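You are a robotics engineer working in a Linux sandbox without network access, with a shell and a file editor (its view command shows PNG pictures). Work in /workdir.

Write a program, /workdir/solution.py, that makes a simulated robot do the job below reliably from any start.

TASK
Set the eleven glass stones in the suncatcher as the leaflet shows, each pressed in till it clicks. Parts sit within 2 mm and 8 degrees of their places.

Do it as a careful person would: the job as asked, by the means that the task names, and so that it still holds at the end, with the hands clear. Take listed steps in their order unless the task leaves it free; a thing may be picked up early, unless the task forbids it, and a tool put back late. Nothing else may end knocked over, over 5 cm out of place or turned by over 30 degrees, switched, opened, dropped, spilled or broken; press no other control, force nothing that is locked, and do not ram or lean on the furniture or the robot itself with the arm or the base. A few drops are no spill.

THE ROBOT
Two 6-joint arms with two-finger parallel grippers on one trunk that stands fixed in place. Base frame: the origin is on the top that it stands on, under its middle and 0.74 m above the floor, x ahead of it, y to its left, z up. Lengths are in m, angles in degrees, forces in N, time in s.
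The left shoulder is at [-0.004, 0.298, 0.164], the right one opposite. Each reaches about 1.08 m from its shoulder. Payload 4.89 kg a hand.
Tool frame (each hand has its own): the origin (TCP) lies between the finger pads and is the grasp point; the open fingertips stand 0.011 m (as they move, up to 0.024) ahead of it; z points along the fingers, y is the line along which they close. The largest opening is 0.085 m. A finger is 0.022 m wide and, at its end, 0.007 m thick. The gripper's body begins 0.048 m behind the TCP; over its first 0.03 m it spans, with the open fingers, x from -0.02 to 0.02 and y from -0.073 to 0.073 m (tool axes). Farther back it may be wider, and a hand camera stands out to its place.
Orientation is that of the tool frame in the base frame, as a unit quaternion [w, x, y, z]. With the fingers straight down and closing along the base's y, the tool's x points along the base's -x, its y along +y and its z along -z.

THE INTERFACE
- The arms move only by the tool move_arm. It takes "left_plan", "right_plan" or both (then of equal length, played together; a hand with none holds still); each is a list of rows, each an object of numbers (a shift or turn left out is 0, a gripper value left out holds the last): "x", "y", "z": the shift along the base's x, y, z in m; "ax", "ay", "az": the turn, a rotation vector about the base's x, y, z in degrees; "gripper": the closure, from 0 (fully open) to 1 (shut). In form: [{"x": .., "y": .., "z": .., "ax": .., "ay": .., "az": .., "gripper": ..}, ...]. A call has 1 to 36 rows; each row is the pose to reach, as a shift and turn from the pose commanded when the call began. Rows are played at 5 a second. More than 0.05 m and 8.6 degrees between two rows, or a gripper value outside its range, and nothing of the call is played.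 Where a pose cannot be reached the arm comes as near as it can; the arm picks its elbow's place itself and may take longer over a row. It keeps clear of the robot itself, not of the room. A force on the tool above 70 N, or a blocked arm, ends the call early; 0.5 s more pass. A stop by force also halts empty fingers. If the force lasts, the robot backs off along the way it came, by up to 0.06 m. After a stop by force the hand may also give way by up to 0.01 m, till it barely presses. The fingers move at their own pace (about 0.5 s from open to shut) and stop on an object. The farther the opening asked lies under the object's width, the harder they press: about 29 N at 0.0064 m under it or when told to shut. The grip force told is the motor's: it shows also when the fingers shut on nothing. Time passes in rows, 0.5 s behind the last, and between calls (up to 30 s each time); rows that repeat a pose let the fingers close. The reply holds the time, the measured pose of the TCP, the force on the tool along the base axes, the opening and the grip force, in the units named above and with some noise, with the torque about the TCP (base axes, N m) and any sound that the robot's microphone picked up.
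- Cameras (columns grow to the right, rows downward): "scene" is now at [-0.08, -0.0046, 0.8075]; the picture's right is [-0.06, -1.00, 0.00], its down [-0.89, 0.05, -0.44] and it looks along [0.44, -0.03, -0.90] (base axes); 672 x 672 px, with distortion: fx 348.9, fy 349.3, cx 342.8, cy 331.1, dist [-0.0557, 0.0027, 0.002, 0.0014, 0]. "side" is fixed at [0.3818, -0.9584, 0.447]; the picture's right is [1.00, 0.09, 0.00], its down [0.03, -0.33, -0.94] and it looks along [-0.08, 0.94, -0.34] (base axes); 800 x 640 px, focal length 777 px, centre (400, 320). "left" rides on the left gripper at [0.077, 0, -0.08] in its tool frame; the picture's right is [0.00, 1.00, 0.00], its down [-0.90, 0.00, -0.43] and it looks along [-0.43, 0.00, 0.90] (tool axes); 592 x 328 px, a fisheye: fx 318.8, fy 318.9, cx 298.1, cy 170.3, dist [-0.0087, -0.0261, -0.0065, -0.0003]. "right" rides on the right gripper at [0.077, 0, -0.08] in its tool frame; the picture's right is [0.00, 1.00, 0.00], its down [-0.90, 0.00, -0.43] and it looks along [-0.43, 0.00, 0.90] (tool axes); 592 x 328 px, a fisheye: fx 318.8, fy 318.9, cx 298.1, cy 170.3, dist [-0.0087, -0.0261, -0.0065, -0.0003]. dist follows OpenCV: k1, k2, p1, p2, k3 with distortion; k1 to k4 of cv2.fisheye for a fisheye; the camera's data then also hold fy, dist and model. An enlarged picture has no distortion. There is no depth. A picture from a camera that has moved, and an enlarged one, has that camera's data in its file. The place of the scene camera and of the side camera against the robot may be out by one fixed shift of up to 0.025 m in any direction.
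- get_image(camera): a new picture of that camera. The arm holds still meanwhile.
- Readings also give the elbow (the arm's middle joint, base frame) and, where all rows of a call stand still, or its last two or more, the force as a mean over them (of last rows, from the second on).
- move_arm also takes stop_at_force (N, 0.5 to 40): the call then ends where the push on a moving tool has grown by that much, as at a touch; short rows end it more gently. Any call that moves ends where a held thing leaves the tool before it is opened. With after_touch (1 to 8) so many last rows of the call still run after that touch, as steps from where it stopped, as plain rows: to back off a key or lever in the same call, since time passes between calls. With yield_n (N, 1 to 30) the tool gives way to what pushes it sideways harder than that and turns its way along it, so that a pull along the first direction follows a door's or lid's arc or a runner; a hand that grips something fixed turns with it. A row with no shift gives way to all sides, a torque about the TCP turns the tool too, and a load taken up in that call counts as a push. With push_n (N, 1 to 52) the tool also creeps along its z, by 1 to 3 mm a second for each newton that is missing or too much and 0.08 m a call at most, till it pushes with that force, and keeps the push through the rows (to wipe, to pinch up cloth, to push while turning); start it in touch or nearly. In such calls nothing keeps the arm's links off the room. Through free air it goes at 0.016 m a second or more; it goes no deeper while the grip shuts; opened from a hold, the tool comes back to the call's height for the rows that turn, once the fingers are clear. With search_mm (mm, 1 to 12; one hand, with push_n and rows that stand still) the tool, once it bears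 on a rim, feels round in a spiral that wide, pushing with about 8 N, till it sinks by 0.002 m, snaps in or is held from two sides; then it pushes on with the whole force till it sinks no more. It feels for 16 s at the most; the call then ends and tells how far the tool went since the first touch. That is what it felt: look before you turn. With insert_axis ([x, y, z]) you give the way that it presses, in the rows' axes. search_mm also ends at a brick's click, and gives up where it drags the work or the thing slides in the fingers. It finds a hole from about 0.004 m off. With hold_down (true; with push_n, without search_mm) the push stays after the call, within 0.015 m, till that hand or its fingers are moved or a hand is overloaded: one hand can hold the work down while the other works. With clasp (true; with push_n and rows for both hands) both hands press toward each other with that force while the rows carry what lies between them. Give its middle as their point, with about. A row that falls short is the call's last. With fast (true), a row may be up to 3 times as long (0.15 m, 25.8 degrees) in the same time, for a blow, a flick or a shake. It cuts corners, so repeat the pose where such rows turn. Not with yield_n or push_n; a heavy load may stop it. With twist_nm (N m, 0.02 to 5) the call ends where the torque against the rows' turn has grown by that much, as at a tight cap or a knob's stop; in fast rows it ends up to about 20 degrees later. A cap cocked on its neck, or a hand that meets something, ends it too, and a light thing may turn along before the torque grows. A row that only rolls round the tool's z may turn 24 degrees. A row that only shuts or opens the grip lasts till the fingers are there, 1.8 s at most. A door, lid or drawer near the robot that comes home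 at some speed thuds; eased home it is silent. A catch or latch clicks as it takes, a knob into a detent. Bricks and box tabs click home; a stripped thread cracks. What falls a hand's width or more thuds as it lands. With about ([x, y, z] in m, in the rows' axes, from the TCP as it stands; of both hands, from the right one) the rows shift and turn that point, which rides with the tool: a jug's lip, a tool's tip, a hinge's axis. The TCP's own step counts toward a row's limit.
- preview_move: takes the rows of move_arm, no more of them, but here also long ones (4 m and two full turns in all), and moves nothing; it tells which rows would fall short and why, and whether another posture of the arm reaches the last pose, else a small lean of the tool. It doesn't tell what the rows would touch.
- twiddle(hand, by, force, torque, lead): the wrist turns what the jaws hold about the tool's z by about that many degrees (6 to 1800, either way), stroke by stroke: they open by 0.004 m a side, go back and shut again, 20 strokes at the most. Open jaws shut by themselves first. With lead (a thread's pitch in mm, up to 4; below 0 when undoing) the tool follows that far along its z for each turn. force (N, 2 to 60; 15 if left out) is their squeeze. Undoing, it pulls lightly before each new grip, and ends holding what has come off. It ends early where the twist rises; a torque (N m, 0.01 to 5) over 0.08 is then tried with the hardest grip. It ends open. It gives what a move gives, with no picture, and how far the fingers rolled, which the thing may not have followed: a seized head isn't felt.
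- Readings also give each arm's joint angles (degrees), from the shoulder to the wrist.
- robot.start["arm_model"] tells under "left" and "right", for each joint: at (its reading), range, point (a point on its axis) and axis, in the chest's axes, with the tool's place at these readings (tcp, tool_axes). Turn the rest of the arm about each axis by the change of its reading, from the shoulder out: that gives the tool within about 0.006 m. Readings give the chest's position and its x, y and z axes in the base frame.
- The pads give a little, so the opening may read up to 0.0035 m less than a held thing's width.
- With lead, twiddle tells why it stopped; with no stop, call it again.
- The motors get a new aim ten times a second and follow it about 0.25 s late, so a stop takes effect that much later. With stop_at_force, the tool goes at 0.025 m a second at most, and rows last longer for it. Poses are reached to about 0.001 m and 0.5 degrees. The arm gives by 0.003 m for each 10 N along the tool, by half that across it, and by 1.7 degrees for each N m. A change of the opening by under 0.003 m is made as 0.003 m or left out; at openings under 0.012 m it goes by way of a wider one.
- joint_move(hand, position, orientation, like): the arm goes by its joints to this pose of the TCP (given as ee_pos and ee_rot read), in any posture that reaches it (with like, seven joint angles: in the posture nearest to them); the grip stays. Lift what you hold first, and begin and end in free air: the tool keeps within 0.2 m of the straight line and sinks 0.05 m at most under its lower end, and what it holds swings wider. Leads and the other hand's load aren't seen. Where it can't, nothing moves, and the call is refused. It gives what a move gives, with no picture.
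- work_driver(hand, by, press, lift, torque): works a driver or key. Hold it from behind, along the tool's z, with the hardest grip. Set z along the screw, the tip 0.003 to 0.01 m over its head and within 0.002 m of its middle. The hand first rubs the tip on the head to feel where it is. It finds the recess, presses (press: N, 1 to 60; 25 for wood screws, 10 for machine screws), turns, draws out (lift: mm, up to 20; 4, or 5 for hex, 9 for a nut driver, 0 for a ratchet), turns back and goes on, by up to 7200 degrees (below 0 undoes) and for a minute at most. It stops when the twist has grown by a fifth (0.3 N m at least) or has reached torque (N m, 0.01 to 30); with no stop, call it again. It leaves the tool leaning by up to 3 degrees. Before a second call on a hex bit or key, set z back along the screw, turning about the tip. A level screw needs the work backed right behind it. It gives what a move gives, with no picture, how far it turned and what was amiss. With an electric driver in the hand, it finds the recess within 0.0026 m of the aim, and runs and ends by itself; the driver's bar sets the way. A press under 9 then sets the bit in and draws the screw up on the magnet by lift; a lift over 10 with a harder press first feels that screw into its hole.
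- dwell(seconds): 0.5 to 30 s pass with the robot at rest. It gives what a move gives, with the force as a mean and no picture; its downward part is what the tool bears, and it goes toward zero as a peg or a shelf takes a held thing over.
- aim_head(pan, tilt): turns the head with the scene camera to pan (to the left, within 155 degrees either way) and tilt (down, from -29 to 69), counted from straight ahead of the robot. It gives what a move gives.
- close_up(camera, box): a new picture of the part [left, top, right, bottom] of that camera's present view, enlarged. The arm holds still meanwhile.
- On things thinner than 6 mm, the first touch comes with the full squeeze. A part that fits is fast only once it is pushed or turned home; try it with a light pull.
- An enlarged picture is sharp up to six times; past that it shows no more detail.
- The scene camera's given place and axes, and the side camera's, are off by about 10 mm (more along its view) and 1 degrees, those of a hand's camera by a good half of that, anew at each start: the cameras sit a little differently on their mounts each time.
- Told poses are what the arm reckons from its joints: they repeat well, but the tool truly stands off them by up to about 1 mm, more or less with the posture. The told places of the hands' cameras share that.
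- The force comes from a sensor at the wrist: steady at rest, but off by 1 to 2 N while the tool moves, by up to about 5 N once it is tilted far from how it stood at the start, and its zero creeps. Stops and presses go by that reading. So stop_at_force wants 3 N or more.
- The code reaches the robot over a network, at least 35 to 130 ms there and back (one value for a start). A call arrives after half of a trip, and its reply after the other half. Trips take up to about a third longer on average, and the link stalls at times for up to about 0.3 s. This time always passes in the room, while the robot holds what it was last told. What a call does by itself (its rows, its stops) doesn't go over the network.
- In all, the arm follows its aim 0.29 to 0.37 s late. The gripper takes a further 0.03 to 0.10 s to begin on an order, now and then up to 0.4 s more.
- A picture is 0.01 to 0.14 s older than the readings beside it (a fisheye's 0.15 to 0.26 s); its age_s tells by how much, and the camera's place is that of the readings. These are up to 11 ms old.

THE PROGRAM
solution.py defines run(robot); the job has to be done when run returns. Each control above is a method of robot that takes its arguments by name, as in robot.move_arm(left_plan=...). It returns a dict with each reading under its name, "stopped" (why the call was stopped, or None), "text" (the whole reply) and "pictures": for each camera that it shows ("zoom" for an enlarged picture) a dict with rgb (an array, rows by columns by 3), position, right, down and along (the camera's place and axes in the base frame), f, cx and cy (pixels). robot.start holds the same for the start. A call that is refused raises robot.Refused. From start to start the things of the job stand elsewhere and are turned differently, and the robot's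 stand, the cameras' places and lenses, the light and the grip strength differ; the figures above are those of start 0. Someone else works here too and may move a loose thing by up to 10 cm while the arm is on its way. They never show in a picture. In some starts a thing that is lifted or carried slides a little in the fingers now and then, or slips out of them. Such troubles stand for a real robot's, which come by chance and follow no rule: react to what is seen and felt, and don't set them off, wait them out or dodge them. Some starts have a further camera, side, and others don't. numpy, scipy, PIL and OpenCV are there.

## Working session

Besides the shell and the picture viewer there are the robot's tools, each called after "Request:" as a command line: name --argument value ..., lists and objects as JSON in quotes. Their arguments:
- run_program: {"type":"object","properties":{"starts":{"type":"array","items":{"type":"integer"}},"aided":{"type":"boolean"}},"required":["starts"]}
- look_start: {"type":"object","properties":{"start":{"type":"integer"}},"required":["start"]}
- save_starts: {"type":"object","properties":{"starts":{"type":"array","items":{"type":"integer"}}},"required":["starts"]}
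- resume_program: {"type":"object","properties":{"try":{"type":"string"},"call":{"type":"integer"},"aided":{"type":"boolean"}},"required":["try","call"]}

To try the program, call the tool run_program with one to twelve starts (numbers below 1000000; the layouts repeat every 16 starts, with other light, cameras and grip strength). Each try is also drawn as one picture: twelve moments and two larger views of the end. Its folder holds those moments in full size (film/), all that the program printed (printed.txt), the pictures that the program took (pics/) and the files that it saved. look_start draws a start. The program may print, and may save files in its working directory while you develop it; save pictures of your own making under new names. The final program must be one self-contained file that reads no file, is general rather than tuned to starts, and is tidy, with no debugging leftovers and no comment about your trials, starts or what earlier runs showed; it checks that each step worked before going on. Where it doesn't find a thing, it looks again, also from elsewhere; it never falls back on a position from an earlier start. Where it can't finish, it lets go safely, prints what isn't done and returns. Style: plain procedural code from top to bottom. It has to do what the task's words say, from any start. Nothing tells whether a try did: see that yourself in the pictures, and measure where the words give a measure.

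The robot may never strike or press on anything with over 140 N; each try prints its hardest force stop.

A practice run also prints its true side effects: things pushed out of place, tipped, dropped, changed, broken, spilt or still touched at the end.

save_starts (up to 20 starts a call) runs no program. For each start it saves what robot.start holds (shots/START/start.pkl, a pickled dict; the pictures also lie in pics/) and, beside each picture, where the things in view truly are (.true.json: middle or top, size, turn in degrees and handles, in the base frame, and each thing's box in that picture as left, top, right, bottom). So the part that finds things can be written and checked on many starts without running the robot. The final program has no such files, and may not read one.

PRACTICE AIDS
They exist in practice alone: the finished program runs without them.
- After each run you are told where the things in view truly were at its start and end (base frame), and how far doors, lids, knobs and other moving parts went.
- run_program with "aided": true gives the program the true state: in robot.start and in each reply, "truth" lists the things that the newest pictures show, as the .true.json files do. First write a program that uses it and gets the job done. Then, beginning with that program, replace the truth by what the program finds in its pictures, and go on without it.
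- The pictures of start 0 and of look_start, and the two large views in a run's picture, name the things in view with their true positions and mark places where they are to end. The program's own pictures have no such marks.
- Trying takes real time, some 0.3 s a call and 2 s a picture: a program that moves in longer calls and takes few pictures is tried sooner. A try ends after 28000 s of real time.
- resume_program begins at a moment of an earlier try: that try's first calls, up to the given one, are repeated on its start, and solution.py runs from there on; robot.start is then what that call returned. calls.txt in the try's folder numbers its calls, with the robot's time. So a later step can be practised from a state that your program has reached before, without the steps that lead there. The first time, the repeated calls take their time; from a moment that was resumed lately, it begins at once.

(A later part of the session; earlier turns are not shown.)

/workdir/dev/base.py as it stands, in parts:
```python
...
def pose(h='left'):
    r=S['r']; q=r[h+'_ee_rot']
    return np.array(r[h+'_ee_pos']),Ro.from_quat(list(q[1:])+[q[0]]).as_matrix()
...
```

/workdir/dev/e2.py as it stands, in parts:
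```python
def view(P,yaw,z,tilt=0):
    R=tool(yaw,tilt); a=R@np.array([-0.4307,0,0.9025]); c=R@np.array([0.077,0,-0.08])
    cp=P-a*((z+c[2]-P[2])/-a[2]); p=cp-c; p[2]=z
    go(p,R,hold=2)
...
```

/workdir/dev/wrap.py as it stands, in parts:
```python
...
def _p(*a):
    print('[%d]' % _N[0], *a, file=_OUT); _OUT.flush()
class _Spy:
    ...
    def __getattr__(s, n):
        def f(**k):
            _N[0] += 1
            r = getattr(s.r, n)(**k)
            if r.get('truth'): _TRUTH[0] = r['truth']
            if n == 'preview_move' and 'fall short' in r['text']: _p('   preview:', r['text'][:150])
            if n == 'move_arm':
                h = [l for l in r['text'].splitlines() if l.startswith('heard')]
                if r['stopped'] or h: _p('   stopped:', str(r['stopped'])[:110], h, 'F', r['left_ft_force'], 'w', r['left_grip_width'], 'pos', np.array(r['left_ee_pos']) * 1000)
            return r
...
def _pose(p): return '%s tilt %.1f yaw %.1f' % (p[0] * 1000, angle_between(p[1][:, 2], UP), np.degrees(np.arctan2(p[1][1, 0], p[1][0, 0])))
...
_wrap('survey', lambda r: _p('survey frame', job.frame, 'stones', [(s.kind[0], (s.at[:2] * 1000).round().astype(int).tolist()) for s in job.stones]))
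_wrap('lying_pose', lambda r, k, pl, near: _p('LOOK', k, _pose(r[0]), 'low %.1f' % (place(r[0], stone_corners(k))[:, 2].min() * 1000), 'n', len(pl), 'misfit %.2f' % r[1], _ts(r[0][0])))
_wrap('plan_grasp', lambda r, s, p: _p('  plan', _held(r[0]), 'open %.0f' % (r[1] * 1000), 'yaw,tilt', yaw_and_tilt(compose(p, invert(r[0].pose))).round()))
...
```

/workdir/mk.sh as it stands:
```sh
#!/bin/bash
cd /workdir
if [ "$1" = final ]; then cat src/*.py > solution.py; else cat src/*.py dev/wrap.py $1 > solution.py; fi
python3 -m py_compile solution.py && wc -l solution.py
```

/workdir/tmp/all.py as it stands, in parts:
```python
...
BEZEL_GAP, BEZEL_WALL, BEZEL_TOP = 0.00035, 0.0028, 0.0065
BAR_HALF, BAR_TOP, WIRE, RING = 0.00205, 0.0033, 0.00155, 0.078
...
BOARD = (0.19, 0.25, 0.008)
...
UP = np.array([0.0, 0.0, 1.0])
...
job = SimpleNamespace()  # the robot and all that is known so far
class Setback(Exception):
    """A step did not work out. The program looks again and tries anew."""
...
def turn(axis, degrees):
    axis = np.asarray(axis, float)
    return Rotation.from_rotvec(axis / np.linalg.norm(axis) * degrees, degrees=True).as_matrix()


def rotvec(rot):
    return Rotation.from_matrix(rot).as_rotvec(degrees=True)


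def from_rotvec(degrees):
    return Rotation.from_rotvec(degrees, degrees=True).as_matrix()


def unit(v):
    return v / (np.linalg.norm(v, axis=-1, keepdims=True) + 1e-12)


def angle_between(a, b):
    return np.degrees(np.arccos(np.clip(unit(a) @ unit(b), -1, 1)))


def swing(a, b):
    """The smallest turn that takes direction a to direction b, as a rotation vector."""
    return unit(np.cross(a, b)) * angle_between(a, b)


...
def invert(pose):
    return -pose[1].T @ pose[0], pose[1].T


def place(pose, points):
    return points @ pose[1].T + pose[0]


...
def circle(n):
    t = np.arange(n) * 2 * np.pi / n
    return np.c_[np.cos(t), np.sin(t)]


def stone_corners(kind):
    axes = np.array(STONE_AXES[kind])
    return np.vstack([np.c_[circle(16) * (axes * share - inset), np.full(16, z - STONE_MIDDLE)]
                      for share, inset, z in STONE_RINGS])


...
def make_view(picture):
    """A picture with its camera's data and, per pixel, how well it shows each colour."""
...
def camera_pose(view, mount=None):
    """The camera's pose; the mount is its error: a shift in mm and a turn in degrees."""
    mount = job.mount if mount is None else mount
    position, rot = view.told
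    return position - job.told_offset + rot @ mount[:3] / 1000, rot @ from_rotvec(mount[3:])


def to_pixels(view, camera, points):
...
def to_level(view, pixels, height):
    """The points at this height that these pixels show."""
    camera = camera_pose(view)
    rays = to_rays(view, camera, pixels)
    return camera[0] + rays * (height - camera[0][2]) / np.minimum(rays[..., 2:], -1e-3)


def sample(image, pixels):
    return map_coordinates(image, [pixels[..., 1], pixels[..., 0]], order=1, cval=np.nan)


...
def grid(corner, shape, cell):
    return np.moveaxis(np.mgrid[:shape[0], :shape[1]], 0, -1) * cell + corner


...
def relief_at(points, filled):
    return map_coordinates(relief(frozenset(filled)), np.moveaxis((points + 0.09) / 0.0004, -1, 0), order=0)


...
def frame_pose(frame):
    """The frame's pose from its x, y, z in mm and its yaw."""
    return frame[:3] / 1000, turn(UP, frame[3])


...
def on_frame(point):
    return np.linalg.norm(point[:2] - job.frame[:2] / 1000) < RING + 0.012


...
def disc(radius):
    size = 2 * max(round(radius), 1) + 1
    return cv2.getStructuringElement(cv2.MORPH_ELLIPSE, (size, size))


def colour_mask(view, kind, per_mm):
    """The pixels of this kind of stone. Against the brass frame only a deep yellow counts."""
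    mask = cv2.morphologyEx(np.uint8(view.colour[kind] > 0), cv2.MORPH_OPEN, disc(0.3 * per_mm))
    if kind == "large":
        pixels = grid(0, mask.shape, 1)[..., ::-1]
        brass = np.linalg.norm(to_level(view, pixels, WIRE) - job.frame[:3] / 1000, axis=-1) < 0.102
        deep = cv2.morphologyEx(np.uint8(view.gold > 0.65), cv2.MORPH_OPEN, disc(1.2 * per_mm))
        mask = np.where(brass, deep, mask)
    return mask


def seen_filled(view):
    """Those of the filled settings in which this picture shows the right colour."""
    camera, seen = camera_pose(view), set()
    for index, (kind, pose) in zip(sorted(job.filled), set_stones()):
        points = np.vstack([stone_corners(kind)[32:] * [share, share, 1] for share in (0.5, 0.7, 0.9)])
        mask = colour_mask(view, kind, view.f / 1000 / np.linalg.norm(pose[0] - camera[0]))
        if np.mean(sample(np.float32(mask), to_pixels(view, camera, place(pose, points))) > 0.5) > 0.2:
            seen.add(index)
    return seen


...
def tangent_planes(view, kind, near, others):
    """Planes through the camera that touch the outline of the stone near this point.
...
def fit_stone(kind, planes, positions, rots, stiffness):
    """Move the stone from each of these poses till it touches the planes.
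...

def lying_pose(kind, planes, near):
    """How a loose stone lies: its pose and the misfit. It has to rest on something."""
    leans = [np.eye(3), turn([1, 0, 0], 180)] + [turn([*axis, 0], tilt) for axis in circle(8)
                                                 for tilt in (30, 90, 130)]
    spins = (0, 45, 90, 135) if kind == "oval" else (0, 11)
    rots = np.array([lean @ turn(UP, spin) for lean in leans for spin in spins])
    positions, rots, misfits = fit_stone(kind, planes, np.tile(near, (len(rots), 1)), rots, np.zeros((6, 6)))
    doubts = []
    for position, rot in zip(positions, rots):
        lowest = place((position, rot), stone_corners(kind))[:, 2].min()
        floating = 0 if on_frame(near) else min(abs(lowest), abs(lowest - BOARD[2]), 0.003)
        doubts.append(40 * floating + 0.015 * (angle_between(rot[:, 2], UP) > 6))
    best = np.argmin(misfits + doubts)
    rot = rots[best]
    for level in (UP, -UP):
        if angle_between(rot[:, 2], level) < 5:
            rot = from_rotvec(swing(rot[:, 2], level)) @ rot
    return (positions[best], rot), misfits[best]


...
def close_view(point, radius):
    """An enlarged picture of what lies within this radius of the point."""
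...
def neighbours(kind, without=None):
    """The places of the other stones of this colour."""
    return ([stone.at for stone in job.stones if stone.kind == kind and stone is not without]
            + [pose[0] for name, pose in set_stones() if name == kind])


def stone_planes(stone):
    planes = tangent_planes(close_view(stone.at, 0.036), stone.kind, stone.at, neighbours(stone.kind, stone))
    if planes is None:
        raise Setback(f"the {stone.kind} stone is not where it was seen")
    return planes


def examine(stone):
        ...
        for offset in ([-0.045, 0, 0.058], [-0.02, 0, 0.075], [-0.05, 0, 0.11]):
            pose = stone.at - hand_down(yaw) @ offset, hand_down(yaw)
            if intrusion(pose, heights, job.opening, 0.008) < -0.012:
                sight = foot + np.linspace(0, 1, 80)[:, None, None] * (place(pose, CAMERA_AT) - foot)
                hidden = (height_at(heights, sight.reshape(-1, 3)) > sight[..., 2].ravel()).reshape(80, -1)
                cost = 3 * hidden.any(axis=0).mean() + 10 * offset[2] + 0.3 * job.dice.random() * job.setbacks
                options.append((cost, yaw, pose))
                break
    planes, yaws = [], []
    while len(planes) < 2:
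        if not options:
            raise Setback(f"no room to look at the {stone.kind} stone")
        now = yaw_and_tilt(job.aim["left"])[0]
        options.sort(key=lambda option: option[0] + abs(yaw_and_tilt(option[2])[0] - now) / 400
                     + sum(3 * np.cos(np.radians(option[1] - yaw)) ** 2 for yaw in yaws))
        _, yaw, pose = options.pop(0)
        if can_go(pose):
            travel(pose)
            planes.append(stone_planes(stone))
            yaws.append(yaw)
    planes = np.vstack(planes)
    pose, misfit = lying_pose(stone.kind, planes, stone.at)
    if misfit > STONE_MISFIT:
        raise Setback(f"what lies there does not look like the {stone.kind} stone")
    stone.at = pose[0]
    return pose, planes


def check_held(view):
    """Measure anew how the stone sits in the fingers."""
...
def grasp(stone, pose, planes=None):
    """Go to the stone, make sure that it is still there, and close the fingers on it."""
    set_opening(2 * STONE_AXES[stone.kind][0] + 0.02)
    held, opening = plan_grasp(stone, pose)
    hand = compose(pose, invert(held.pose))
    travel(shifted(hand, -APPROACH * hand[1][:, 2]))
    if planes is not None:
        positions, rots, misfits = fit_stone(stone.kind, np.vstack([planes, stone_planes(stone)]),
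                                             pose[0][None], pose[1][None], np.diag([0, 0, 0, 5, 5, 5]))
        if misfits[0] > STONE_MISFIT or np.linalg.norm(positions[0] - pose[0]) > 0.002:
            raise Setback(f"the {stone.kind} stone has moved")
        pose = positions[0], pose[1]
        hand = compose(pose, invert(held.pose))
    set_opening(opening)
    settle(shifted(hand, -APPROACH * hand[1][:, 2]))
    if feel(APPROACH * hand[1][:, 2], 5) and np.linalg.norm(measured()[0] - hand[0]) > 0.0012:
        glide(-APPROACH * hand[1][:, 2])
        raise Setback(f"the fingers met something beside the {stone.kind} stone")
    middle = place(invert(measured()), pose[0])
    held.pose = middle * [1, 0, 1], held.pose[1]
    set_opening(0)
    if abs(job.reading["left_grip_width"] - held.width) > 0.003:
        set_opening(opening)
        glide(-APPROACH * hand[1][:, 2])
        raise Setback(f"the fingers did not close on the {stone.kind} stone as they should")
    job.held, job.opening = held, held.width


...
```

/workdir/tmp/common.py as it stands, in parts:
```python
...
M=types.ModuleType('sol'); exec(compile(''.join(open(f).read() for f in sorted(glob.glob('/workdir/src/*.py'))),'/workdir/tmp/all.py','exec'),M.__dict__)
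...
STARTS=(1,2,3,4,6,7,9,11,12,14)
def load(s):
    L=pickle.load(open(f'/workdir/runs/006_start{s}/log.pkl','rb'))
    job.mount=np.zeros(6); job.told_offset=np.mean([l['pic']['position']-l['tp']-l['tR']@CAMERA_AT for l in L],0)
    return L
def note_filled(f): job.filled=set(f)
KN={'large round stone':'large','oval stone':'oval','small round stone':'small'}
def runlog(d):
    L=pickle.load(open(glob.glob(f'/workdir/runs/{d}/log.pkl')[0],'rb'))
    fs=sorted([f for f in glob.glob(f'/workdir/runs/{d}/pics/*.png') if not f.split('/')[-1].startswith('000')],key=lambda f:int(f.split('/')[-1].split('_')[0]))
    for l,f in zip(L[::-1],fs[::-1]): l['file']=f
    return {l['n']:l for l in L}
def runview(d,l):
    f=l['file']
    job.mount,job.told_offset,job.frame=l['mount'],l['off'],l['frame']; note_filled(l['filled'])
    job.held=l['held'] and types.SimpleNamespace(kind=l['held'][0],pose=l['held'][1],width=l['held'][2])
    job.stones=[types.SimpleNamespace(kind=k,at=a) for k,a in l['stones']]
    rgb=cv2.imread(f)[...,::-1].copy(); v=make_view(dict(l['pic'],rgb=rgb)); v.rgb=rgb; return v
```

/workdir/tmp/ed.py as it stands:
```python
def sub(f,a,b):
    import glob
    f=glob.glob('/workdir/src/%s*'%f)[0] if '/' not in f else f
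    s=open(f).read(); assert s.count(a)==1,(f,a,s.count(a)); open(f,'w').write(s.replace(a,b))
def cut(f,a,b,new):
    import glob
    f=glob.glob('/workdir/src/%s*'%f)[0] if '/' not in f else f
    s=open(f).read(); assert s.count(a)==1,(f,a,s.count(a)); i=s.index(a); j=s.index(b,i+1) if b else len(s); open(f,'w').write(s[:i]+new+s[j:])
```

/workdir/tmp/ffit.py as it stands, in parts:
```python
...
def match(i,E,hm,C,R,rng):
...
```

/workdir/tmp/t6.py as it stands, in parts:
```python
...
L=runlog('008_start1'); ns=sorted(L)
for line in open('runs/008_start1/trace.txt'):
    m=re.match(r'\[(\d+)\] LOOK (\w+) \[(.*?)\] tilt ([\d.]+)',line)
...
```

View /workdir/tmp/a.png

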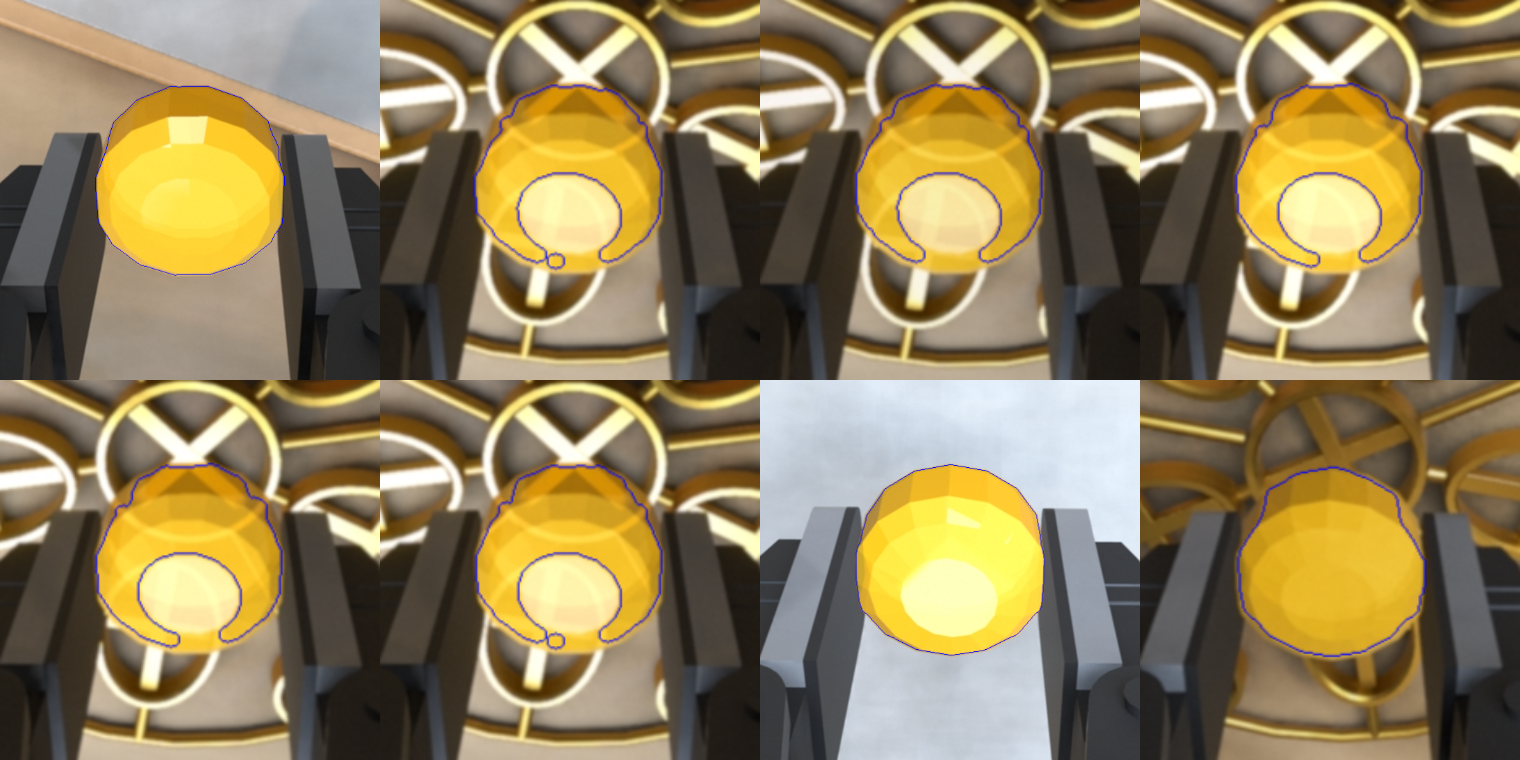

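```bash
cd /workdir/tmp && cat > e.py <<'E'
from ed import *
cut('45','def colour_mask','def seen_filled','''def brass_mask(view, per_mm):
    """The pixels that may show the frame. Its loop hangs beyond any one of the ovals."""
    pixels = grid(0, view.gold.shape, 1)[..., ::-1]
    mask = np.zeros(view.gold.shape, bool)
    for z in (0.0, BAR_TOP - 0.0002, BEZEL_TOP - 0.0002):
        local = place(invert(frame_pose(job.frame)), to_level(view, pixels, z))[..., :2]
        mask |= relief_at(local, ()) > z
    for middle, radius in [(0, 0.018)] + [(way * (RING + 0.009), 0.014) for way in circle(5)]:
        mask |= np.linalg.norm(local - middle, axis=-1) < radius
    return cv2.dilate(np.uint8(mask), disc(0.8 * per_mm))


def colour_mask(view, kind, per_mm):
    """The pixels of this kind of stone. Against the brass only a deep yellow counts."""
    mask = np.uint8(view.colour[kind] > 0)
    if kind == "large":
        deep = cv2.morphologyEx(np.uint8(view.gold > 0.65), cv2.MORPH_OPEN, disc(1.2 * per_mm))
        mask = np.where(brass_mask(view, per_mm), deep, mask)
    return cv2.morphologyEx(mask, cv2.MORPH_OPEN, disc(0.3 * per_mm))


''')
E
python3 e.py && cd .. && ./mk.sh && python3 - <<'E'
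import sys; sys.path.insert(0,'tmp')
from common import *
L=runlog('008_start1'); ns=sorted(L)
import re
ims=[]
fs=M.fit_stone
def f2(*a):
    r=fs(*a); print('   ',r[2]); return r
M.fit_stone=f2
for n in (46,49,55,61,67,110,113):
    v=runview('008_start1',L[n]); p0=job.held.pose
    ok=check_held(v); print(n,ok,(job.held.pose[0]-p0[0])*1000,rotvec(job.held.pose[1]@p0[1].T))
M.fit_stone=fs
E
python3 tmp/t3.py
```

```text
1520 solution.py
    [0.136]
46 True [0.455 0.06  0.022] [-0.002  0.004  0.   ]
    [0.313]
    [0.274]
49 True [ 0.151 -0.109  0.038] [0.027 1.738 0.095]
    [0.355]
    [0.335]
55 True [ 0.205 -0.074  0.087] [0.033 0.987 0.012]
    [0.302]
    [0.284]
61 True [ 0.232 -0.064  0.065] [ 0.02   0.883 -0.015]
    [0.314]
    [0.279]
67 True [ 0.168 -0.079  0.087] [0.023 1.487 0.079]
    [0.188]
110 True [0.227 0.096 0.02 ] [-0.002  0.004 -0.   ]
    [0.25]
    [0.246]
113 True [0.242 0.093 0.058] [-0.048 -0.169 -0.077]
1 11 err [1.3 0.7 1.2 0.7 0.4 0.4 1.1 0.9 0.5 1.2 1.4] share [0.96 1.07] 0.8s
    large n 128 err [ 0.1 -0.6  0.1] tilt 21 (21) yaw 0.0 low -0.18 misfit 0.086 bias 0.06 0.3s
    oval  n 128 err [ 0.4 -0.5 -0.2] tilt 0 (0) yaw 0.7 low 7.83 misfit 0.102 bias 0.11 0.1s
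    oval  n 128 err [ 0.9 -1.   0.2] tilt 0 (0) yaw 0.2 low 0.15 misfit 0.095 bias 0.07 0.1s
    small n 128 err [ 0.5 -0.5 -0.1] tilt 0 (0) yaw 0.0 low -0.07 misfit 0.161 bias 0.08 0.1s
2 11 err [1.4 0.9 1.4 1.3 1.8 1.4 1.8 1.9 1.9 1.4 1.4] share [0.98 1.12] 0.7s
    oval  n 128 err [-0.5 -0.2 -0.9] tilt 180 (180) yaw -0.4 low -0.29 misfit 0.060 bias 0.04 0.1s
    large n 128 err [-0.6 -0.2  0.1] tilt 0 (0) yaw 0.0 low 8.12 misfit 0.119 bias 0.15 0.3s
    oval  n 128 err [-0.4 -0.3 -0.4] tilt 0 (0) yaw 0.4 low 7.64 misfit 0.102 bias 0.04 0.1s
    small n 128 err [-0.1 -0.4 -0.4] tilt 0 (0) yaw 0.0 low 7.60 misfit 0.113 bias -0.04 0.1s
3 11 err [1.5 2.  1.2 2.3 1.4 1.8 1.6 1.5 1.5 1.6 1.9] share [0.83 1.21] 0.7s
    large n 128 err [ 0.5  0.2 -0.1] tilt 0 (0) yaw 0.0 low 7.91 misfit 0.099 bias 0.14 0.3s
    oval  n 128 err [ 0.4  0.1 -0.5] tilt 0 (0) yaw -0.3 low 7.49 misfit 0.106 bias -0.00 0.1s
    oval  n 128 err [ 0.4  0.3 -0.3] tilt 0 (0) yaw -0.2 low 7.66 misfit 0.102 bias 0.01 0.1s
    small n 128 err [0.4 0.3 0. ] tilt 0 (0) yaw 0.0 low 8.02 misfit 0.083 bias 0.03 0.1s
4 11 err [0.8 1.8 1.1 0.9 1.2 1.  1.5 1.9 1.8 1.8 1. ] share [0.83 1.23] 0.6s
    oval  n 128 err [-1.5  0.4 -3.4] tilt 165 (16) yaw 0.8 low -0.61 misfit 0.177 bias 0.07 0.1s
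    large n 128 err [0.2 0.  0.2] tilt 0 (0) yaw 0.0 low 0.18 misfit 0.125 bias 0.06 0.3s
    oval  n 128 err [-0.1  0.5 -0.1] tilt 0 (0) yaw 1.4 low 7.92 misfit 0.153 bias 0.05 0.1s
    small n 128 err [-0.1  0.4  0.4] tilt 0 (0) yaw 0.0 low 8.39 misfit 0.131 bias -0.01 0.1s
6 11 err [2.  2.1 2.1 2.2 2.  1.9 1.7 1.5 2.  1.2 2. ] share [0.95 1.16] 0.6s
    large n 128 err [-1.4  0.3  0. ] tilt 19 (19) yaw 0.0 low -0.06 misfit 0.148 bias 0.08 0.3s
    oval  n 128 err [-1.2 -0.3 -0.8] tilt 0 (0) yaw -1.1 low -0.78 misfit 0.085 bias 0.01 0.1s
    oval  n 128 err [-1.2 -0.  -0.5] tilt 0 (0) yaw -0.0 low 7.55 misfit 0.068 bias 0.07 0.1s
    small n 128 err [-1.6 -0.2 -0.5] tilt 0 (0) yaw 0.0 low 7.47 misfit 0.085 bias 0.00 0.1s
7 11 err [1.  1.3 0.8 0.9 0.6 1.6 1.1 1.7 1.1 1.2 1.9] share [1.   1.17] 0.7s
    oval  n 128 err [-0.2 -0.4 -0.4] tilt 32 (33) yaw -0.5 low 0.02 misfit 0.087 bias 0.08 0.1s
    large n 128 err [-0.3  0.1  0.2] tilt 34 (32) yaw 0.0 low -0.11 misfit 0.096 bias 0.05 0.3s
    oval  n 128 err [-0.   0.1  0. ] tilt 0 (0) yaw -0.1 low 0.04 misfit 0.127 bias 0.06 0.1s
    small n 128 err [0.2 0.  0.3] tilt 0 (0) yaw 0.0 low 0.31 misfit 0.071 bias 0.04 0.1s
9 11 err [4.4 1.6 1.9 1.5 1.6 2.1 1.3 1.2 1.4 2.2 1.4] share [0.75 1.08] 0.7s
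    oval  n 128 err [ 0.2 -0.1  0.5] tilt 26 (27) yaw 0.8 low 0.41 misfit 0.053 bias 0.06 0.1s
    oval  n 128 err [-0.1  0.4  0.4] tilt 29 (27) yaw 0.2 low -0.17 misfit 0.131 bias 0.06 0.1s
    large n 128 err [ 0.   0.1 -0.2] tilt 0 (0) yaw 0.0 low 7.84 misfit 0.170 bias 0.16 0.3s
    small n 128 err [ 0.2  0.1 -0.4] tilt 0 (0) yaw 0.0 low 7.63 misfit 0.099 bias 0.07 0.1s
11 11 err [1.2 1.  0.5 1.4 1.7 1.3 1.5 1.  0.6 1.  1.2] share [0.94 1.2 ] 0.7s
    small n 128 err [-0.5 -0.3 -0.5] tilt 180 (180) yaw 0.0 low 0.14 misfit 0.131 bias -0.05 0.1s
    large n 128 err [-0.3 -0.3  0.2] tilt 26 (24) yaw 0.0 low -0.07 misfit 0.184 bias 0.12 0.3s
    oval  n 128 err [-0.5 -0.  -0. ] tilt 0 (0) yaw -0.5 low 7.98 misfit 0.067 bias 0.07 0.1s
    small n 128 err [-0.5 -0.1 -0.1] tilt 0 (0) yaw 0.0 low 7.92 misfit 0.117 bias -0.05 0.1s
12 11 err [1.5 0.6 1.5 0.7 0.8 1.4 1.8 0.3 1.9 1.4 0.4] share [0.83 1.16] 0.7s
    small n 128 err [0.  0.5 0.2] tilt 87 (90) yaw 0.0 low -0.46 misfit 0.092 bias 0.04 0.1s
    large n 128 err [ 0.6  0.8 -0.4] tilt 0 (0) yaw 0.0 low 7.55 misfit 0.140 bias 0.10 0.3s
    oval  n 128 err [ 0.3  0.7 -0.3] tilt 0 (0) yaw 0.3 low 7.72 misfit 0.078 bias 0.02 0.1s
    small n 128 err [ 0.7  0.8 -0.5] tilt 0 (0) yaw 0.0 low 7.49 misfit 0.108 bias 0.05 0.1s
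14 11 err [1.3 1.6 1.3 1.8 2.3 2.  2.  1.8 2.3 1.4 1.5] share [0.73 1.12] 0.7s
    oval  n 128 err [-1.   0.1 -0.2] tilt 22 (22) yaw -0.2 low -0.36 misfit 0.138 bias -0.00 0.1s
    none large
    oval  n 128 err [-1.   0.3 -0.1] tilt 0 (0) yaw -0.1 low 7.88 misfit 0.097 bias 0.09 0.1s
    small n 128 err [-0.9  0.1 -0.6] tilt 0 (0) yaw 0.0 low 7.40 misfit 0.074 bias 0.05 0.1s
```

```bash
cd /workdir && cat > tmp/t9.py <<'E'
from common import *
cal=pickle.load(open('tmp/cal.pkl','rb'))
fs=M.fit_stone; last=[]
def f2(*a):
    r=fs(*a); last[:]=r; return r
M.fit_stone=f2
ims=[]
for s in STARTS:
    L=load(s); note_filled(set()); job.mount,job.frame,job.leaflet,job.board=cal[s]
    for i in range(10,len(L),2):
        y=L[i]['stone']; k=KN[y['name']]; near=np.array(y['centre'])
        V=[make_view(l['pic']) for l in L[i:i+2]]
        P=[tangent_planes(v,k,near,[]) for v in V]
        if any(p is None for p in P): continue
        pose,m=lying_pose(k,np.vstack(P),near)
        tl=np.array([angle_between(R[:,2],UP) for R in last[1]]); ok=np.abs(tl-y['tilt'])<15
        print(s,k,y['tilt'],'right %.3f wrong %.3f (tilt %.0f)'%(last[2][ok].min(),last[2][~ok].min(),tl[~ok][last[2][~ok].argmin()]), 'angles',[round(angle_between(camera_pose(v)[0]-near,UP)) for v in V], '***' if last[2][~ok].min()<last[2][ok].min()+.05 else '')
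        if last[2][~ok].min()<last[2][ok].min()+.03:
            for v,l in zip(V,L[i:i+2]):
                camera=camera_pose(v); per=v.f/1000/np.linalg.norm(near-camera[0]); mask=colour_mask(v,k,per)
                im=l['pic']['rgb'][...,::-1].copy(); cv2.drawContours(im,cv2.findContours(mask,cv2.RETR_LIST,cv2.CHAIN_APPROX_NONE)[0],-1,(0,255,0),1)
                c=to_pixels(v,camera,near); ims.append(cv2.resize(cv2.getRectSubPix(im,(int(per*46),)*2,tuple(map(float,c))),(380,380)))
ims=ims[:8]
while len(ims)%4: ims.append(ims[0]*0)
cv2.imwrite('tmp/a.png',np.vstack([np.hstack(ims[i:i+4]) for i in range(0,len(ims),4)]))
E
python3 tmp/t9.py
```

```text
1 large 21 right 0.085 wrong 0.114 (tilt 161) angles [32, 32] ***
1 oval 0 right 0.102 wrong 0.102 (tilt 179) angles [32, 32] ***
1 oval 0 right 0.095 wrong 0.095 (tilt 179) angles [32, 32] ***
1 small 0 right 0.161 wrong 0.162 (tilt 177) angles [32, 32] ***
2 oval 180 right 0.060 wrong 0.060 (tilt 1) angles [31, 31] ***
2 large 0 right 0.119 wrong 0.119 (tilt 179) angles [31, 31] ***
2 oval 0 right 0.102 wrong 0.102 (tilt 178) angles [31, 31] ***
2 small 0 right 0.113 wrong 0.158 (tilt 179) angles [31, 32] ***
3 large 0 right 0.098 wrong 0.099 (tilt 179) angles [34, 33] ***
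3 oval 0 right 0.106 wrong 0.109 (tilt 179) angles [34, 34] ***
3 oval 0 right 0.102 wrong 0.098 (tilt 179) angles [34, 33] ***
3 small 0 right 0.083 wrong 0.123 (tilt 179) angles [33, 33] ***
4 oval 16 right 0.179 wrong 0.177 (tilt 165) angles [32, 32] ***
4 large 0 right 0.125 wrong 0.125 (tilt 179) angles [32, 33] ***
4 oval 0 right 0.153 wrong 0.153 (tilt 178) angles [32, 32] ***
4 small 0 right 0.131 wrong 0.161 (tilt 179) angles [32, 33] ***
6 large 19 right 0.148 wrong 0.148 (tilt 161) angles [35, 35] ***
6 oval 0 right 0.085 wrong 0.084 (tilt 179) angles [35, 35] ***
6 oval 0 right 0.068 wrong 0.071 (tilt 179) angles [35, 35] ***
6 small 0 right 0.085 wrong 0.144 (tilt 179) angles [35, 35] 
7 oval 33 right 0.087 wrong 0.165 (tilt 150) angles [32, 32] 
7 large 32 right 0.096 wrong 0.096 (tilt 146) angles [32, 32] ***
7 oval 0 right 0.127 wrong 0.125 (tilt 178) angles [32, 32] ***
7 small 0 right 0.071 wrong 0.115 (tilt 179) angles [32, 32] ***
9 oval 27 right 0.053 wrong 0.151 (tilt 155) angles [35, 35] 
9 oval 27 right 0.130 wrong 0.152 (tilt 152) angles [35, 35] ***
9 large 0 right 0.170 wrong 0.170 (tilt 179) angles [35, 35] ***
9 small 0 right 0.099 wrong 0.159 (tilt 178) angles [35, 35] 
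11 small 180 right 0.130 wrong 0.121 (tilt 1) angles [32, 32] ***
11 large 24 right 0.184 wrong 0.212 (tilt 156) angles [33, 32] ***
11 oval 0 right 0.066 wrong 0.067 (tilt 180) angles [32, 32] ***
11 small 0 right 0.117 wrong 0.162 (tilt 178) angles [32, 33] ***
12 small 90 right 0.092 wrong 0.292 (tilt 7) angles [33, 33] 
12 large 0 right 0.140 wrong 0.140 (tilt 179) angles [33, 32] ***
12 oval 0 right 0.078 wrong 0.079 (tilt 180) angles [32, 33] ***
12 small 0 right 0.108 wrong 0.134 (tilt 179) angles [33, 32] ***
14 oval 22 right 0.138 wrong 0.144 (tilt 158) angles [32, 32] ***
14 oval 0 right 0.097 wrong 0.097 (tilt 180) angles [32, 32] ***
14 small 0 right 0.074 wrong 0.116 (tilt 179) angles [32, 32] ***
```

View /workdir/tmp/a.png

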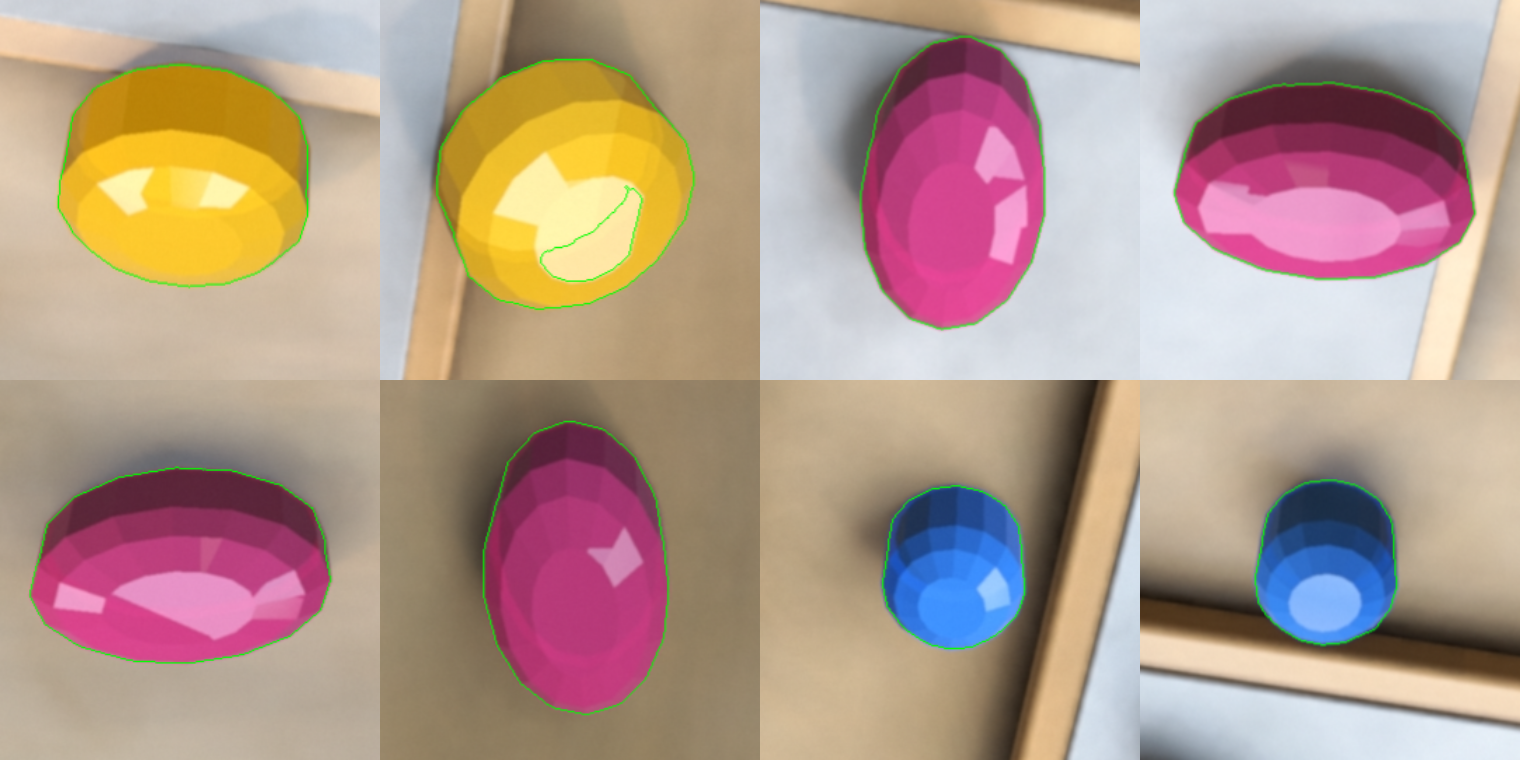

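```bash
cd /workdir && cat > tmp/t10.py <<'E'
from common import *
import re
cal=pickle.load(open('tmp/cal.pkl','rb'))
fs=M.fit_stone; last=[]
def f2(*a):
    r=fs(*a); last[:]=r; return r
M.fit_stone=f2
def facet_edges(view, kind, pose, d=0.0005):
    camera = camera_pose(view)
    rings = place(pose, stone_corners(kind)).reshape(5, 16, 3)
    ends = np.array([rings[0].mean(0), rings[-1].mean(0)])
    rings = np.concatenate([np.tile(ends[:1, None], (1, 16, 1)), rings, np.tile(ends[1:, None], (1, 16, 1))])
    mids = (rings + np.roll(rings, 1, axis=1)) / 2
    along = (rings - np.roll(rings, 1, axis=1))[1:-1]
    below, above, mid = mids[:-2] - mids[1:-1], mids[2:] - mids[1:-1], mids[1:-1]
    sight = unit(camera[0] - mid)
    vis = ((unit(np.cross(along, above)) * sight).sum(-1) > 0.25) & ((unit(np.cross(below, along)) * sight).sum(-1) > 0.25)
    across = unit(np.cross(along, sight))
    out=[]
    for r in range(5):
        v=vis[r]
        if not v.any(): out.append(np.zeros(0)); continue
        pts = mid[r][v][:,None] + across[r][v][:,None]*np.array([-3,-1,1,3])[:,None]*d*0.7
        px = to_pixels(view, camera, pts)
        val = np.stack([sample(view.logs[...,c], px) for c in range(3)],-1)
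        df = np.linalg.norm(np.diff(val,axis=1),axis=-1)
        out.append(df[:,1]-np.minimum(df[:,0],df[:,2]))
    return out
def show(tag,k,V,near,tilt):
    P=[tangent_planes(v,k,near,[]) for v in V]
    if any(p is None for p in P): return
    pose,m=lying_pose(k,np.vstack(P),near)
    tl=np.array([angle_between(R[:,2],UP) for R in last[1]]); ok=np.abs(tl-tilt)<15
    res=[]
    for sel in (ok,~ok):
        i=np.flatnonzero(sel)[last[2][sel].argmin()]
        E=[facet_edges(v,k,(last[0][i],last[1][i])) for v in V]
        E=[np.concatenate([e[r] for e in E]) for r in range(5)]
        res.append(' '.join('%5.2f'%np.mean(np.clip(e/0.06,0,1)) if len(e) else '  -  ' for e in E)+' | %.2f'%np.mean(np.clip(np.concatenate(E)/.06,0,1)))
    print(tag,'%-5s %3d'%(k,tilt),'right',res[0],'  wrong',res[1])
for s in STARTS:
    L=load(s); note_filled(set()); job.mount,job.frame,job.leaflet,job.board=cal[s]
    for i in range(10,len(L),2):
        y=L[i]['stone']; show('%4d'%s,KN[y['name']],[make_view(l['pic']) for l in L[i:i+2]],np.array(y['centre']),y['tilt'])
L=runlog('008_start1'); ns=sorted(L)
for line in open('runs/008_start1/trace.txt'):
    m=re.match(r'\[(\d+)\] LOOK (\w+) \[(.*?)\] tilt ([\d.]+).*tilt (\d+)',line)
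    if m and int(m[1])<1000 and (int(m[1])<380 or float(m[4])>60):
        i=ns.index(int(m[1])); show('%4s'%m[1],m[2],[runview('008_start1',L[n]) for n in ns[i-1:i+1]],np.array(m[3].split(),float)/1000,int(m[5]))
E
python3 tmp/t10.py
```

```text
   1 large  21 right   -     -    1.00  0.96  0.87 | 0.92   wrong  0.13  1.00   -     -     -   | 0.45
   1 oval    0 right   -     -    1.00  0.96  0.72 | 0.85   wrong  0.20  1.00   -     -     -   | 0.44
   1 oval    0 right   -     -    1.00  0.98  0.74 | 0.86   wrong  0.18  1.00   -     -     -   | 0.41
   1 small   0 right   -     -    0.99  0.93  0.76 | 0.85   wrong  0.61  0.71   -     -     -   | 0.64
   2 oval  180 right  1.00  1.00   -     -     -   | 1.00   wrong   -     -    1.00  0.13  0.20 | 0.30
   2 large   0 right   -     -    1.00  0.90  0.72 | 0.82   wrong  0.41  1.00   -     -     -   | 0.58
   2 oval    0 right   -     -    1.00  0.90  0.66 | 0.79   wrong  0.25  1.00   -     -     -   | 0.45
   2 small   0 right   -     -    1.00  0.98  0.77 | 0.87   wrong  0.44  1.00   -     -     -   | 0.59
   3 large   0 right   -     -    1.00  1.00  0.72 | 0.86   wrong  0.40  1.00   -     -     -   | 0.59
   3 oval    0 right   -     -    1.00  1.00  0.70 | 0.85   wrong  0.18  1.00   -     -     -   | 0.39
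   3 oval    0 right   -     -    1.00  1.00  0.64 | 0.82   wrong  0.12  1.00   -     -     -   | 0.39
   3 small   0 right   -     -    1.00  1.00  0.88 | 0.93   wrong  0.30  1.00   -     -     -   | 0.51
   4 oval   16 right   -     -    0.89  0.74  0.67 | 0.73   wrong  0.07  0.65   -     -     -   | 0.27
   4 large   0 right   -     -    1.00  0.79  0.80 | 0.82   wrong  0.21  1.00   -     -     -   | 0.43
   4 oval    0 right   -     -    0.84  0.77  0.66 | 0.73   wrong  0.20  0.84   -     -     -   | 0.40
   4 small   0 right   -     -    1.00  0.94  0.89 | 0.93   wrong  0.41  1.00   -     -     -   | 0.58
   6 large  19 right   -     -    1.00  0.88  0.71 | 0.80   wrong  0.34  1.00   -     -     -   | 0.44
   6 oval    0 right   -     -    1.00  1.00  0.69 | 0.84   wrong  0.16  1.00   -     -     -   | 0.44
   6 oval    0 right   -     -    1.00  1.00  0.66 | 0.83   wrong  0.17  1.00   -     -     -   | 0.39
   6 small   0 right   -     -    1.00  1.00  0.90 | 0.95   wrong  0.32  1.00   -     -     -   | 0.52
   7 oval   33 right   -     -    0.76  0.78  0.74 | 0.76   wrong  0.27  0.54   -     -     -   | 0.37
   7 large  32 right   -     -    1.00  0.75  0.73 | 0.76   wrong  0.42  1.00   -     -     -   | 0.51
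   7 oval    0 right   -     -    0.96  0.98  0.71 | 0.84   wrong  0.22  0.89   -     -     -   | 0.41
   7 small   0 right   -     -    1.00  0.99  0.94 | 0.96   wrong  0.49  1.00   -     -     -   | 0.64
   9 oval   27 right   -     -    1.00  1.00  0.78 | 0.90   wrong  0.16  0.92  1.00   -     -   | 0.51
   9 oval   27 right   -     -    0.85  0.77  0.70 | 0.74   wrong  0.38  0.92   -     -     -   | 0.48
   9 large   0 right   -     -    1.00  0.94  0.76 | 0.86   wrong  0.20  1.00   -     -     -   | 0.45
   9 small   0 right   -     -    1.00  0.94  0.94 | 0.95   wrong  0.29  0.90   -     -     -   | 0.48
  11 small 180 right  0.89  0.86   -     -     -   | 0.88   wrong   -     -    1.00  0.27  0.18 | 0.35
  11 large  24 right   -     -    0.94  0.70  0.78 | 0.79   wrong  0.29  0.75   -     -     -   | 0.46
  11 oval    0 right   -     -    1.00  0.94  0.63 | 0.79   wrong  0.47  1.00   -     -     -   | 0.63
  11 small   0 right   -     -    1.00  0.93  0.82 | 0.88   wrong  0.36  0.97   -     -     -   | 0.54
  12 small  90 right   -    0.59  0.56  0.63  0.47 | 0.56   wrong   -     -    0.45  0.57  0.51 | 0.52
  12 large   0 right   -     -    1.00  0.89  0.76 | 0.84   wrong  0.28  1.00   -     -     -   | 0.46
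  12 oval    0 right   -     -    1.00  0.99  0.74 | 0.87   wrong  0.23  1.00   -     -     -   | 0.44
  12 small   0 right   -     -    0.89  0.82  0.71 | 0.77   wrong  0.41  1.00   -     -     -   | 0.58
  14 oval   22 right   -     -    1.00  0.90  0.59 | 0.75   wrong  0.16  1.00   -     -     -   | 0.32
  14 oval    0 right   -     -    1.00  1.00  0.65 | 0.83   wrong  0.28  1.00   -     -     -   | 0.50
  14 small   0 right   -     -    1.00  1.00  0.87 | 0.93   wrong  0.29  1.00   -     -     -   | 0.49
  36 large  21 right   -     -    1.00  0.89  0.81 | 0.88   wrong  0.07  0.84   -     -     -   | 0.40
 100 large   0 right   -     -    1.00  0.96  0.82 | 0.90   wrong  0.31  1.00   -     -     -   | 0.53
 126 oval    0 right   -     -    1.00  0.92  0.80 | 0.87   wrong  0.18  1.00   -     -     -   | 0.46
 159 oval    0 right   -     -    1.00  1.00  0.83 | 0.92   wrong  0.21  1.00   -     -     -   | 0.48
 198 oval    0 right   -     -    1.00  0.90  0.85 | 0.89   wrong  0.18  1.00   -     -     -   | 0.49
 230 oval    0 right   -     -    1.00  0.96  0.78 | 0.87   wrong  0.16  1.00   -     -     -   | 0.42
 256 oval    0 right   -     -    1.00  0.97  0.74 | 0.86   wrong  0.19  1.00   -     -     -   | 0.47
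 288 oval    0 right   -     -    1.00  0.95  0.82 | 0.89   wrong  0.20  0.92   -     -     -   | 0.46
 314 oval    0 right   -     -    1.00  0.75  0.76 | 0.80   wrong  0.19  1.00   -     -     -   | 0.45
 346 small   0 right   -     -    1.00  1.00  0.93 | 0.96   wrong  0.29  1.00   -     -     -   | 0.54
 373 small   0 right   -     -    1.00  0.96  0.92 | 0.94   wrong  0.27  1.00   -     -     -   | 0.53
 511 small   0 right   -     -    1.00  0.99  0.88 | 0.93   wrong  0.42  0.98   -     -     -   | 0.60
 534 small  90 right  0.78  0.62  0.60  1.00   -   | 0.71   wrong   -     -    0.66  0.58  0.50 | 0.55
 682 small   0 right   -     -    0.90  1.00  0.97 | 0.97   wrong  0.35  0.92   -     -     -   | 0.54
 705 small  90 right   -    0.91  1.00  1.00  0.90 | 0.95   wrong  0.51  0.56   -     -     -   | 0.52
 799 small   0 right   -     -    1.00  0.97  0.87 | 0.92   wrong  0.55  0.96   -     -     -   | 0.69
 880 small   0 right   -     -    1.00  0.98  0.93 | 0.96   wrong  0.54  0.78   -     -     -   | 0.61
 912 small   0 right   -     -    0.96  0.85  0.76 | 0.83   wrong  0.50  0.55  0.63  0.66   -   | 0.58
```

```bash
cd /workdir/tmp && cat > e.py <<'E'
from ed import *
cut('45','def lying_pose',None,'''def facet_evidence(views, kind, pose):
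    """The share of the ring edges that face the camera in this pose and that the pictures show.

    The outline alone hardly tells a stone that lies dome up from one that lies dome down.
    """
    rings = place(pose, stone_corners(kind)).reshape(-1, 16, 3)
    along = rings - np.roll(rings, 1, axis=1)
    middles = rings - along / 2
    padded = np.concatenate([np.tile(rings[0].mean(axis=0), (1, 16, 1)), middles,
                             np.tile(rings[-1].mean(axis=0), (1, 16, 1))])
    facets = unit(np.cross(along, [middles - padded[:-2], padded[2:] - middles]))
    evidence = [np.zeros(1)]
    for view in views:
        camera = camera_pose(view)
        sight = unit(camera[0] - middles)
        facing = ((facets * sight).sum(axis=-1) > 0.25).all(axis=0)
        across = unit(np.cross(along, sight))[facing] * 0.00035
        pixels = to_pixels(view, camera, middles[facing] + np.multiply.outer([-3, -1, 1, 3], across))
        steps = np.linalg.norm([np.diff(sample(view.logs[..., c], pixels), axis=0) for c in range(3)], axis=0)
        evidence.append(np.clip((steps[1] - np.minimum(steps[0], steps[2])) / 0.06, 0, 1))
    return np.nanmean(np.concatenate(evidence))


def lying_pose(kind, views, planes, near):
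    """How a loose stone lies: its pose and the misfit. It has to rest on something."""
    leans = [np.eye(3), turn([1, 0, 0], 180)] + [turn([*axis, 0], tilt) for axis in circle(8)
                                                 for tilt in (30, 90, 140)]
    spins = (0, 45, 90, 135) if kind == "oval" else (0, 11)
    rots = np.array([lean @ turn(UP, spin) for lean in leans for spin in spins])
    positions, rots, misfits = fit_stone(kind, planes, np.tile(near, (len(rots), 1)), rots, np.zeros((6, 6)))
    doubts = []
    for pose in zip(positions, rots):
        lowest = place(pose, stone_corners(kind))[:, 2].min()
        floating = 0 if on_frame(near) else min(abs(lowest), abs(lowest - BOARD[2]), 0.003)
        doubts.append(20 * floating + 0.015 * (angle_between(pose[1][:, 2], UP) > 6)
                      - 0.6 * facet_evidence(views, kind, pose))
    best = np.argmin(misfits + doubts)
    rot = rots[best]
    for level in (UP, -UP):
        if angle_between(rot[:, 2], level) < 5:
            rot = from_rotvec(swing(rot[:, 2], level)) @ rot
    return (positions[best], rot), misfits[best]
''')
sub('70','''def stone_planes(stone):
    planes = tangent_planes(close_view(stone.at, 0.036), stone.kind, stone.at, neighbours(stone.kind, stone))
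    if planes is None:
        raise Setback(f"the {stone.kind} stone is not where it was seen")
    return planes
''','''def look_at(stone):
    """A close view of a loose stone and the planes that touch it."""
    view = close_view(stone.at, 0.036)
    planes = tangent_planes(view, stone.kind, stone.at, neighbours(stone.kind, stone))
    if planes is None:
        raise Setback(f"the {stone.kind} stone is not where it was seen")
    return view, planes
''')
sub('70','''    planes, yaws = [], []
    while len(planes) < 2:''','''    looks, yaws = [], []
    while len(looks) < 2:''')
sub('70','planes.append(stone_planes(stone))','looks.append(look_at(stone))')
sub('70','''    planes = np.vstack(planes)
    pose, misfit = lying_pose(stone.kind, planes, stone.at)''','''    views, planes = zip(*looks)
    planes = np.vstack(planes)
    pose, misfit = lying_pose(stone.kind, views, planes, stone.at)''')
sub('80','np.vstack([planes, stone_planes(stone)])','np.vstack([planes, look_at(stone)[1]])')
sub('/workdir/dev/wrap.py',"lambda r, k, pl, near: _p('LOOK', k, _pose(r[0]),","lambda r, k, vs, pl, near: _p('LOOK', k, _pose(r[0]), 'ev %.2f' % facet_evidence(vs, k, r[0]),")
sub('/workdir/tmp/t3.py',"lying_pose(k,np.vstack(P),near)","lying_pose(k,V[i:i+2],np.vstack(P),near)")
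E
python3 e.py && cd .. && ./mk.sh && python3 tmp/t3.py | grep -E 'tilt' | awk '{print}' | grep -vE 'tilt 0 \(0\)'
```

```text
1546 solution.py
    large n 128 err [ 0.2 -0.6  0.1] tilt 21 (21) yaw 0.0 low -0.19 misfit 0.085 bias 0.07 0.3s
    oval  n 128 err [-0.5 -0.2 -0.9] tilt 180 (180) yaw -0.4 low -0.29 misfit 0.060 bias 0.04 0.1s
    oval  n 128 err [-0.4  0.5  0.7] tilt 15 (16) yaw 0.7 low 0.69 misfit 0.179 bias 0.05 0.1s
    large n 128 err [-1.4  0.2  0.1] tilt 20 (19) yaw 0.0 low -0.14 misfit 0.152 bias 0.06 0.3s
    oval  n 128 err [-0.2 -0.4 -0.4] tilt 32 (33) yaw -0.5 low 0.02 misfit 0.087 bias 0.08 0.1s
    large n 128 err [-0.3  0.1  0.2] tilt 34 (32) yaw 0.0 low -0.10 misfit 0.100 bias 0.05 0.3s
    oval  n 128 err [ 0.2 -0.1  0.5] tilt 26 (27) yaw 0.8 low 0.40 misfit 0.053 bias 0.06 0.2s
    oval  n 128 err [-0.1  0.4  0.4] tilt 29 (27) yaw 0.2 low -0.17 misfit 0.131 bias 0.06 0.1s
    small n 128 err [-0.5 -0.3 -0.5] tilt 180 (180) yaw 0.0 low 0.13 misfit 0.130 bias -0.04 0.1s
    large n 128 err [-0.3 -0.3  0.2] tilt 26 (24) yaw 0.0 low -0.07 misfit 0.184 bias 0.12 0.3s
    small n 128 err [0.  0.4 0.2] tilt 88 (90) yaw 0.0 low -0.58 misfit 0.100 bias 0.04 0.1s
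    oval  n 128 err [-1.   0.1 -0.2] tilt 22 (22) yaw -0.2 low -0.36 misfit 0.138 bias -0.00 0.1s
```

```bash
cd /workdir/tmp && python3 - <<'E'
from ed import *
W='/workdir/dev/wrap.py'
sub(W,"            _N[0] += 1\n","            _N[0] += 1\n            if _N[0] > 800: raise SystemError('too many calls')\n")
E
cd .. && ./mk.sh
```

```text
1547 solution.py
```

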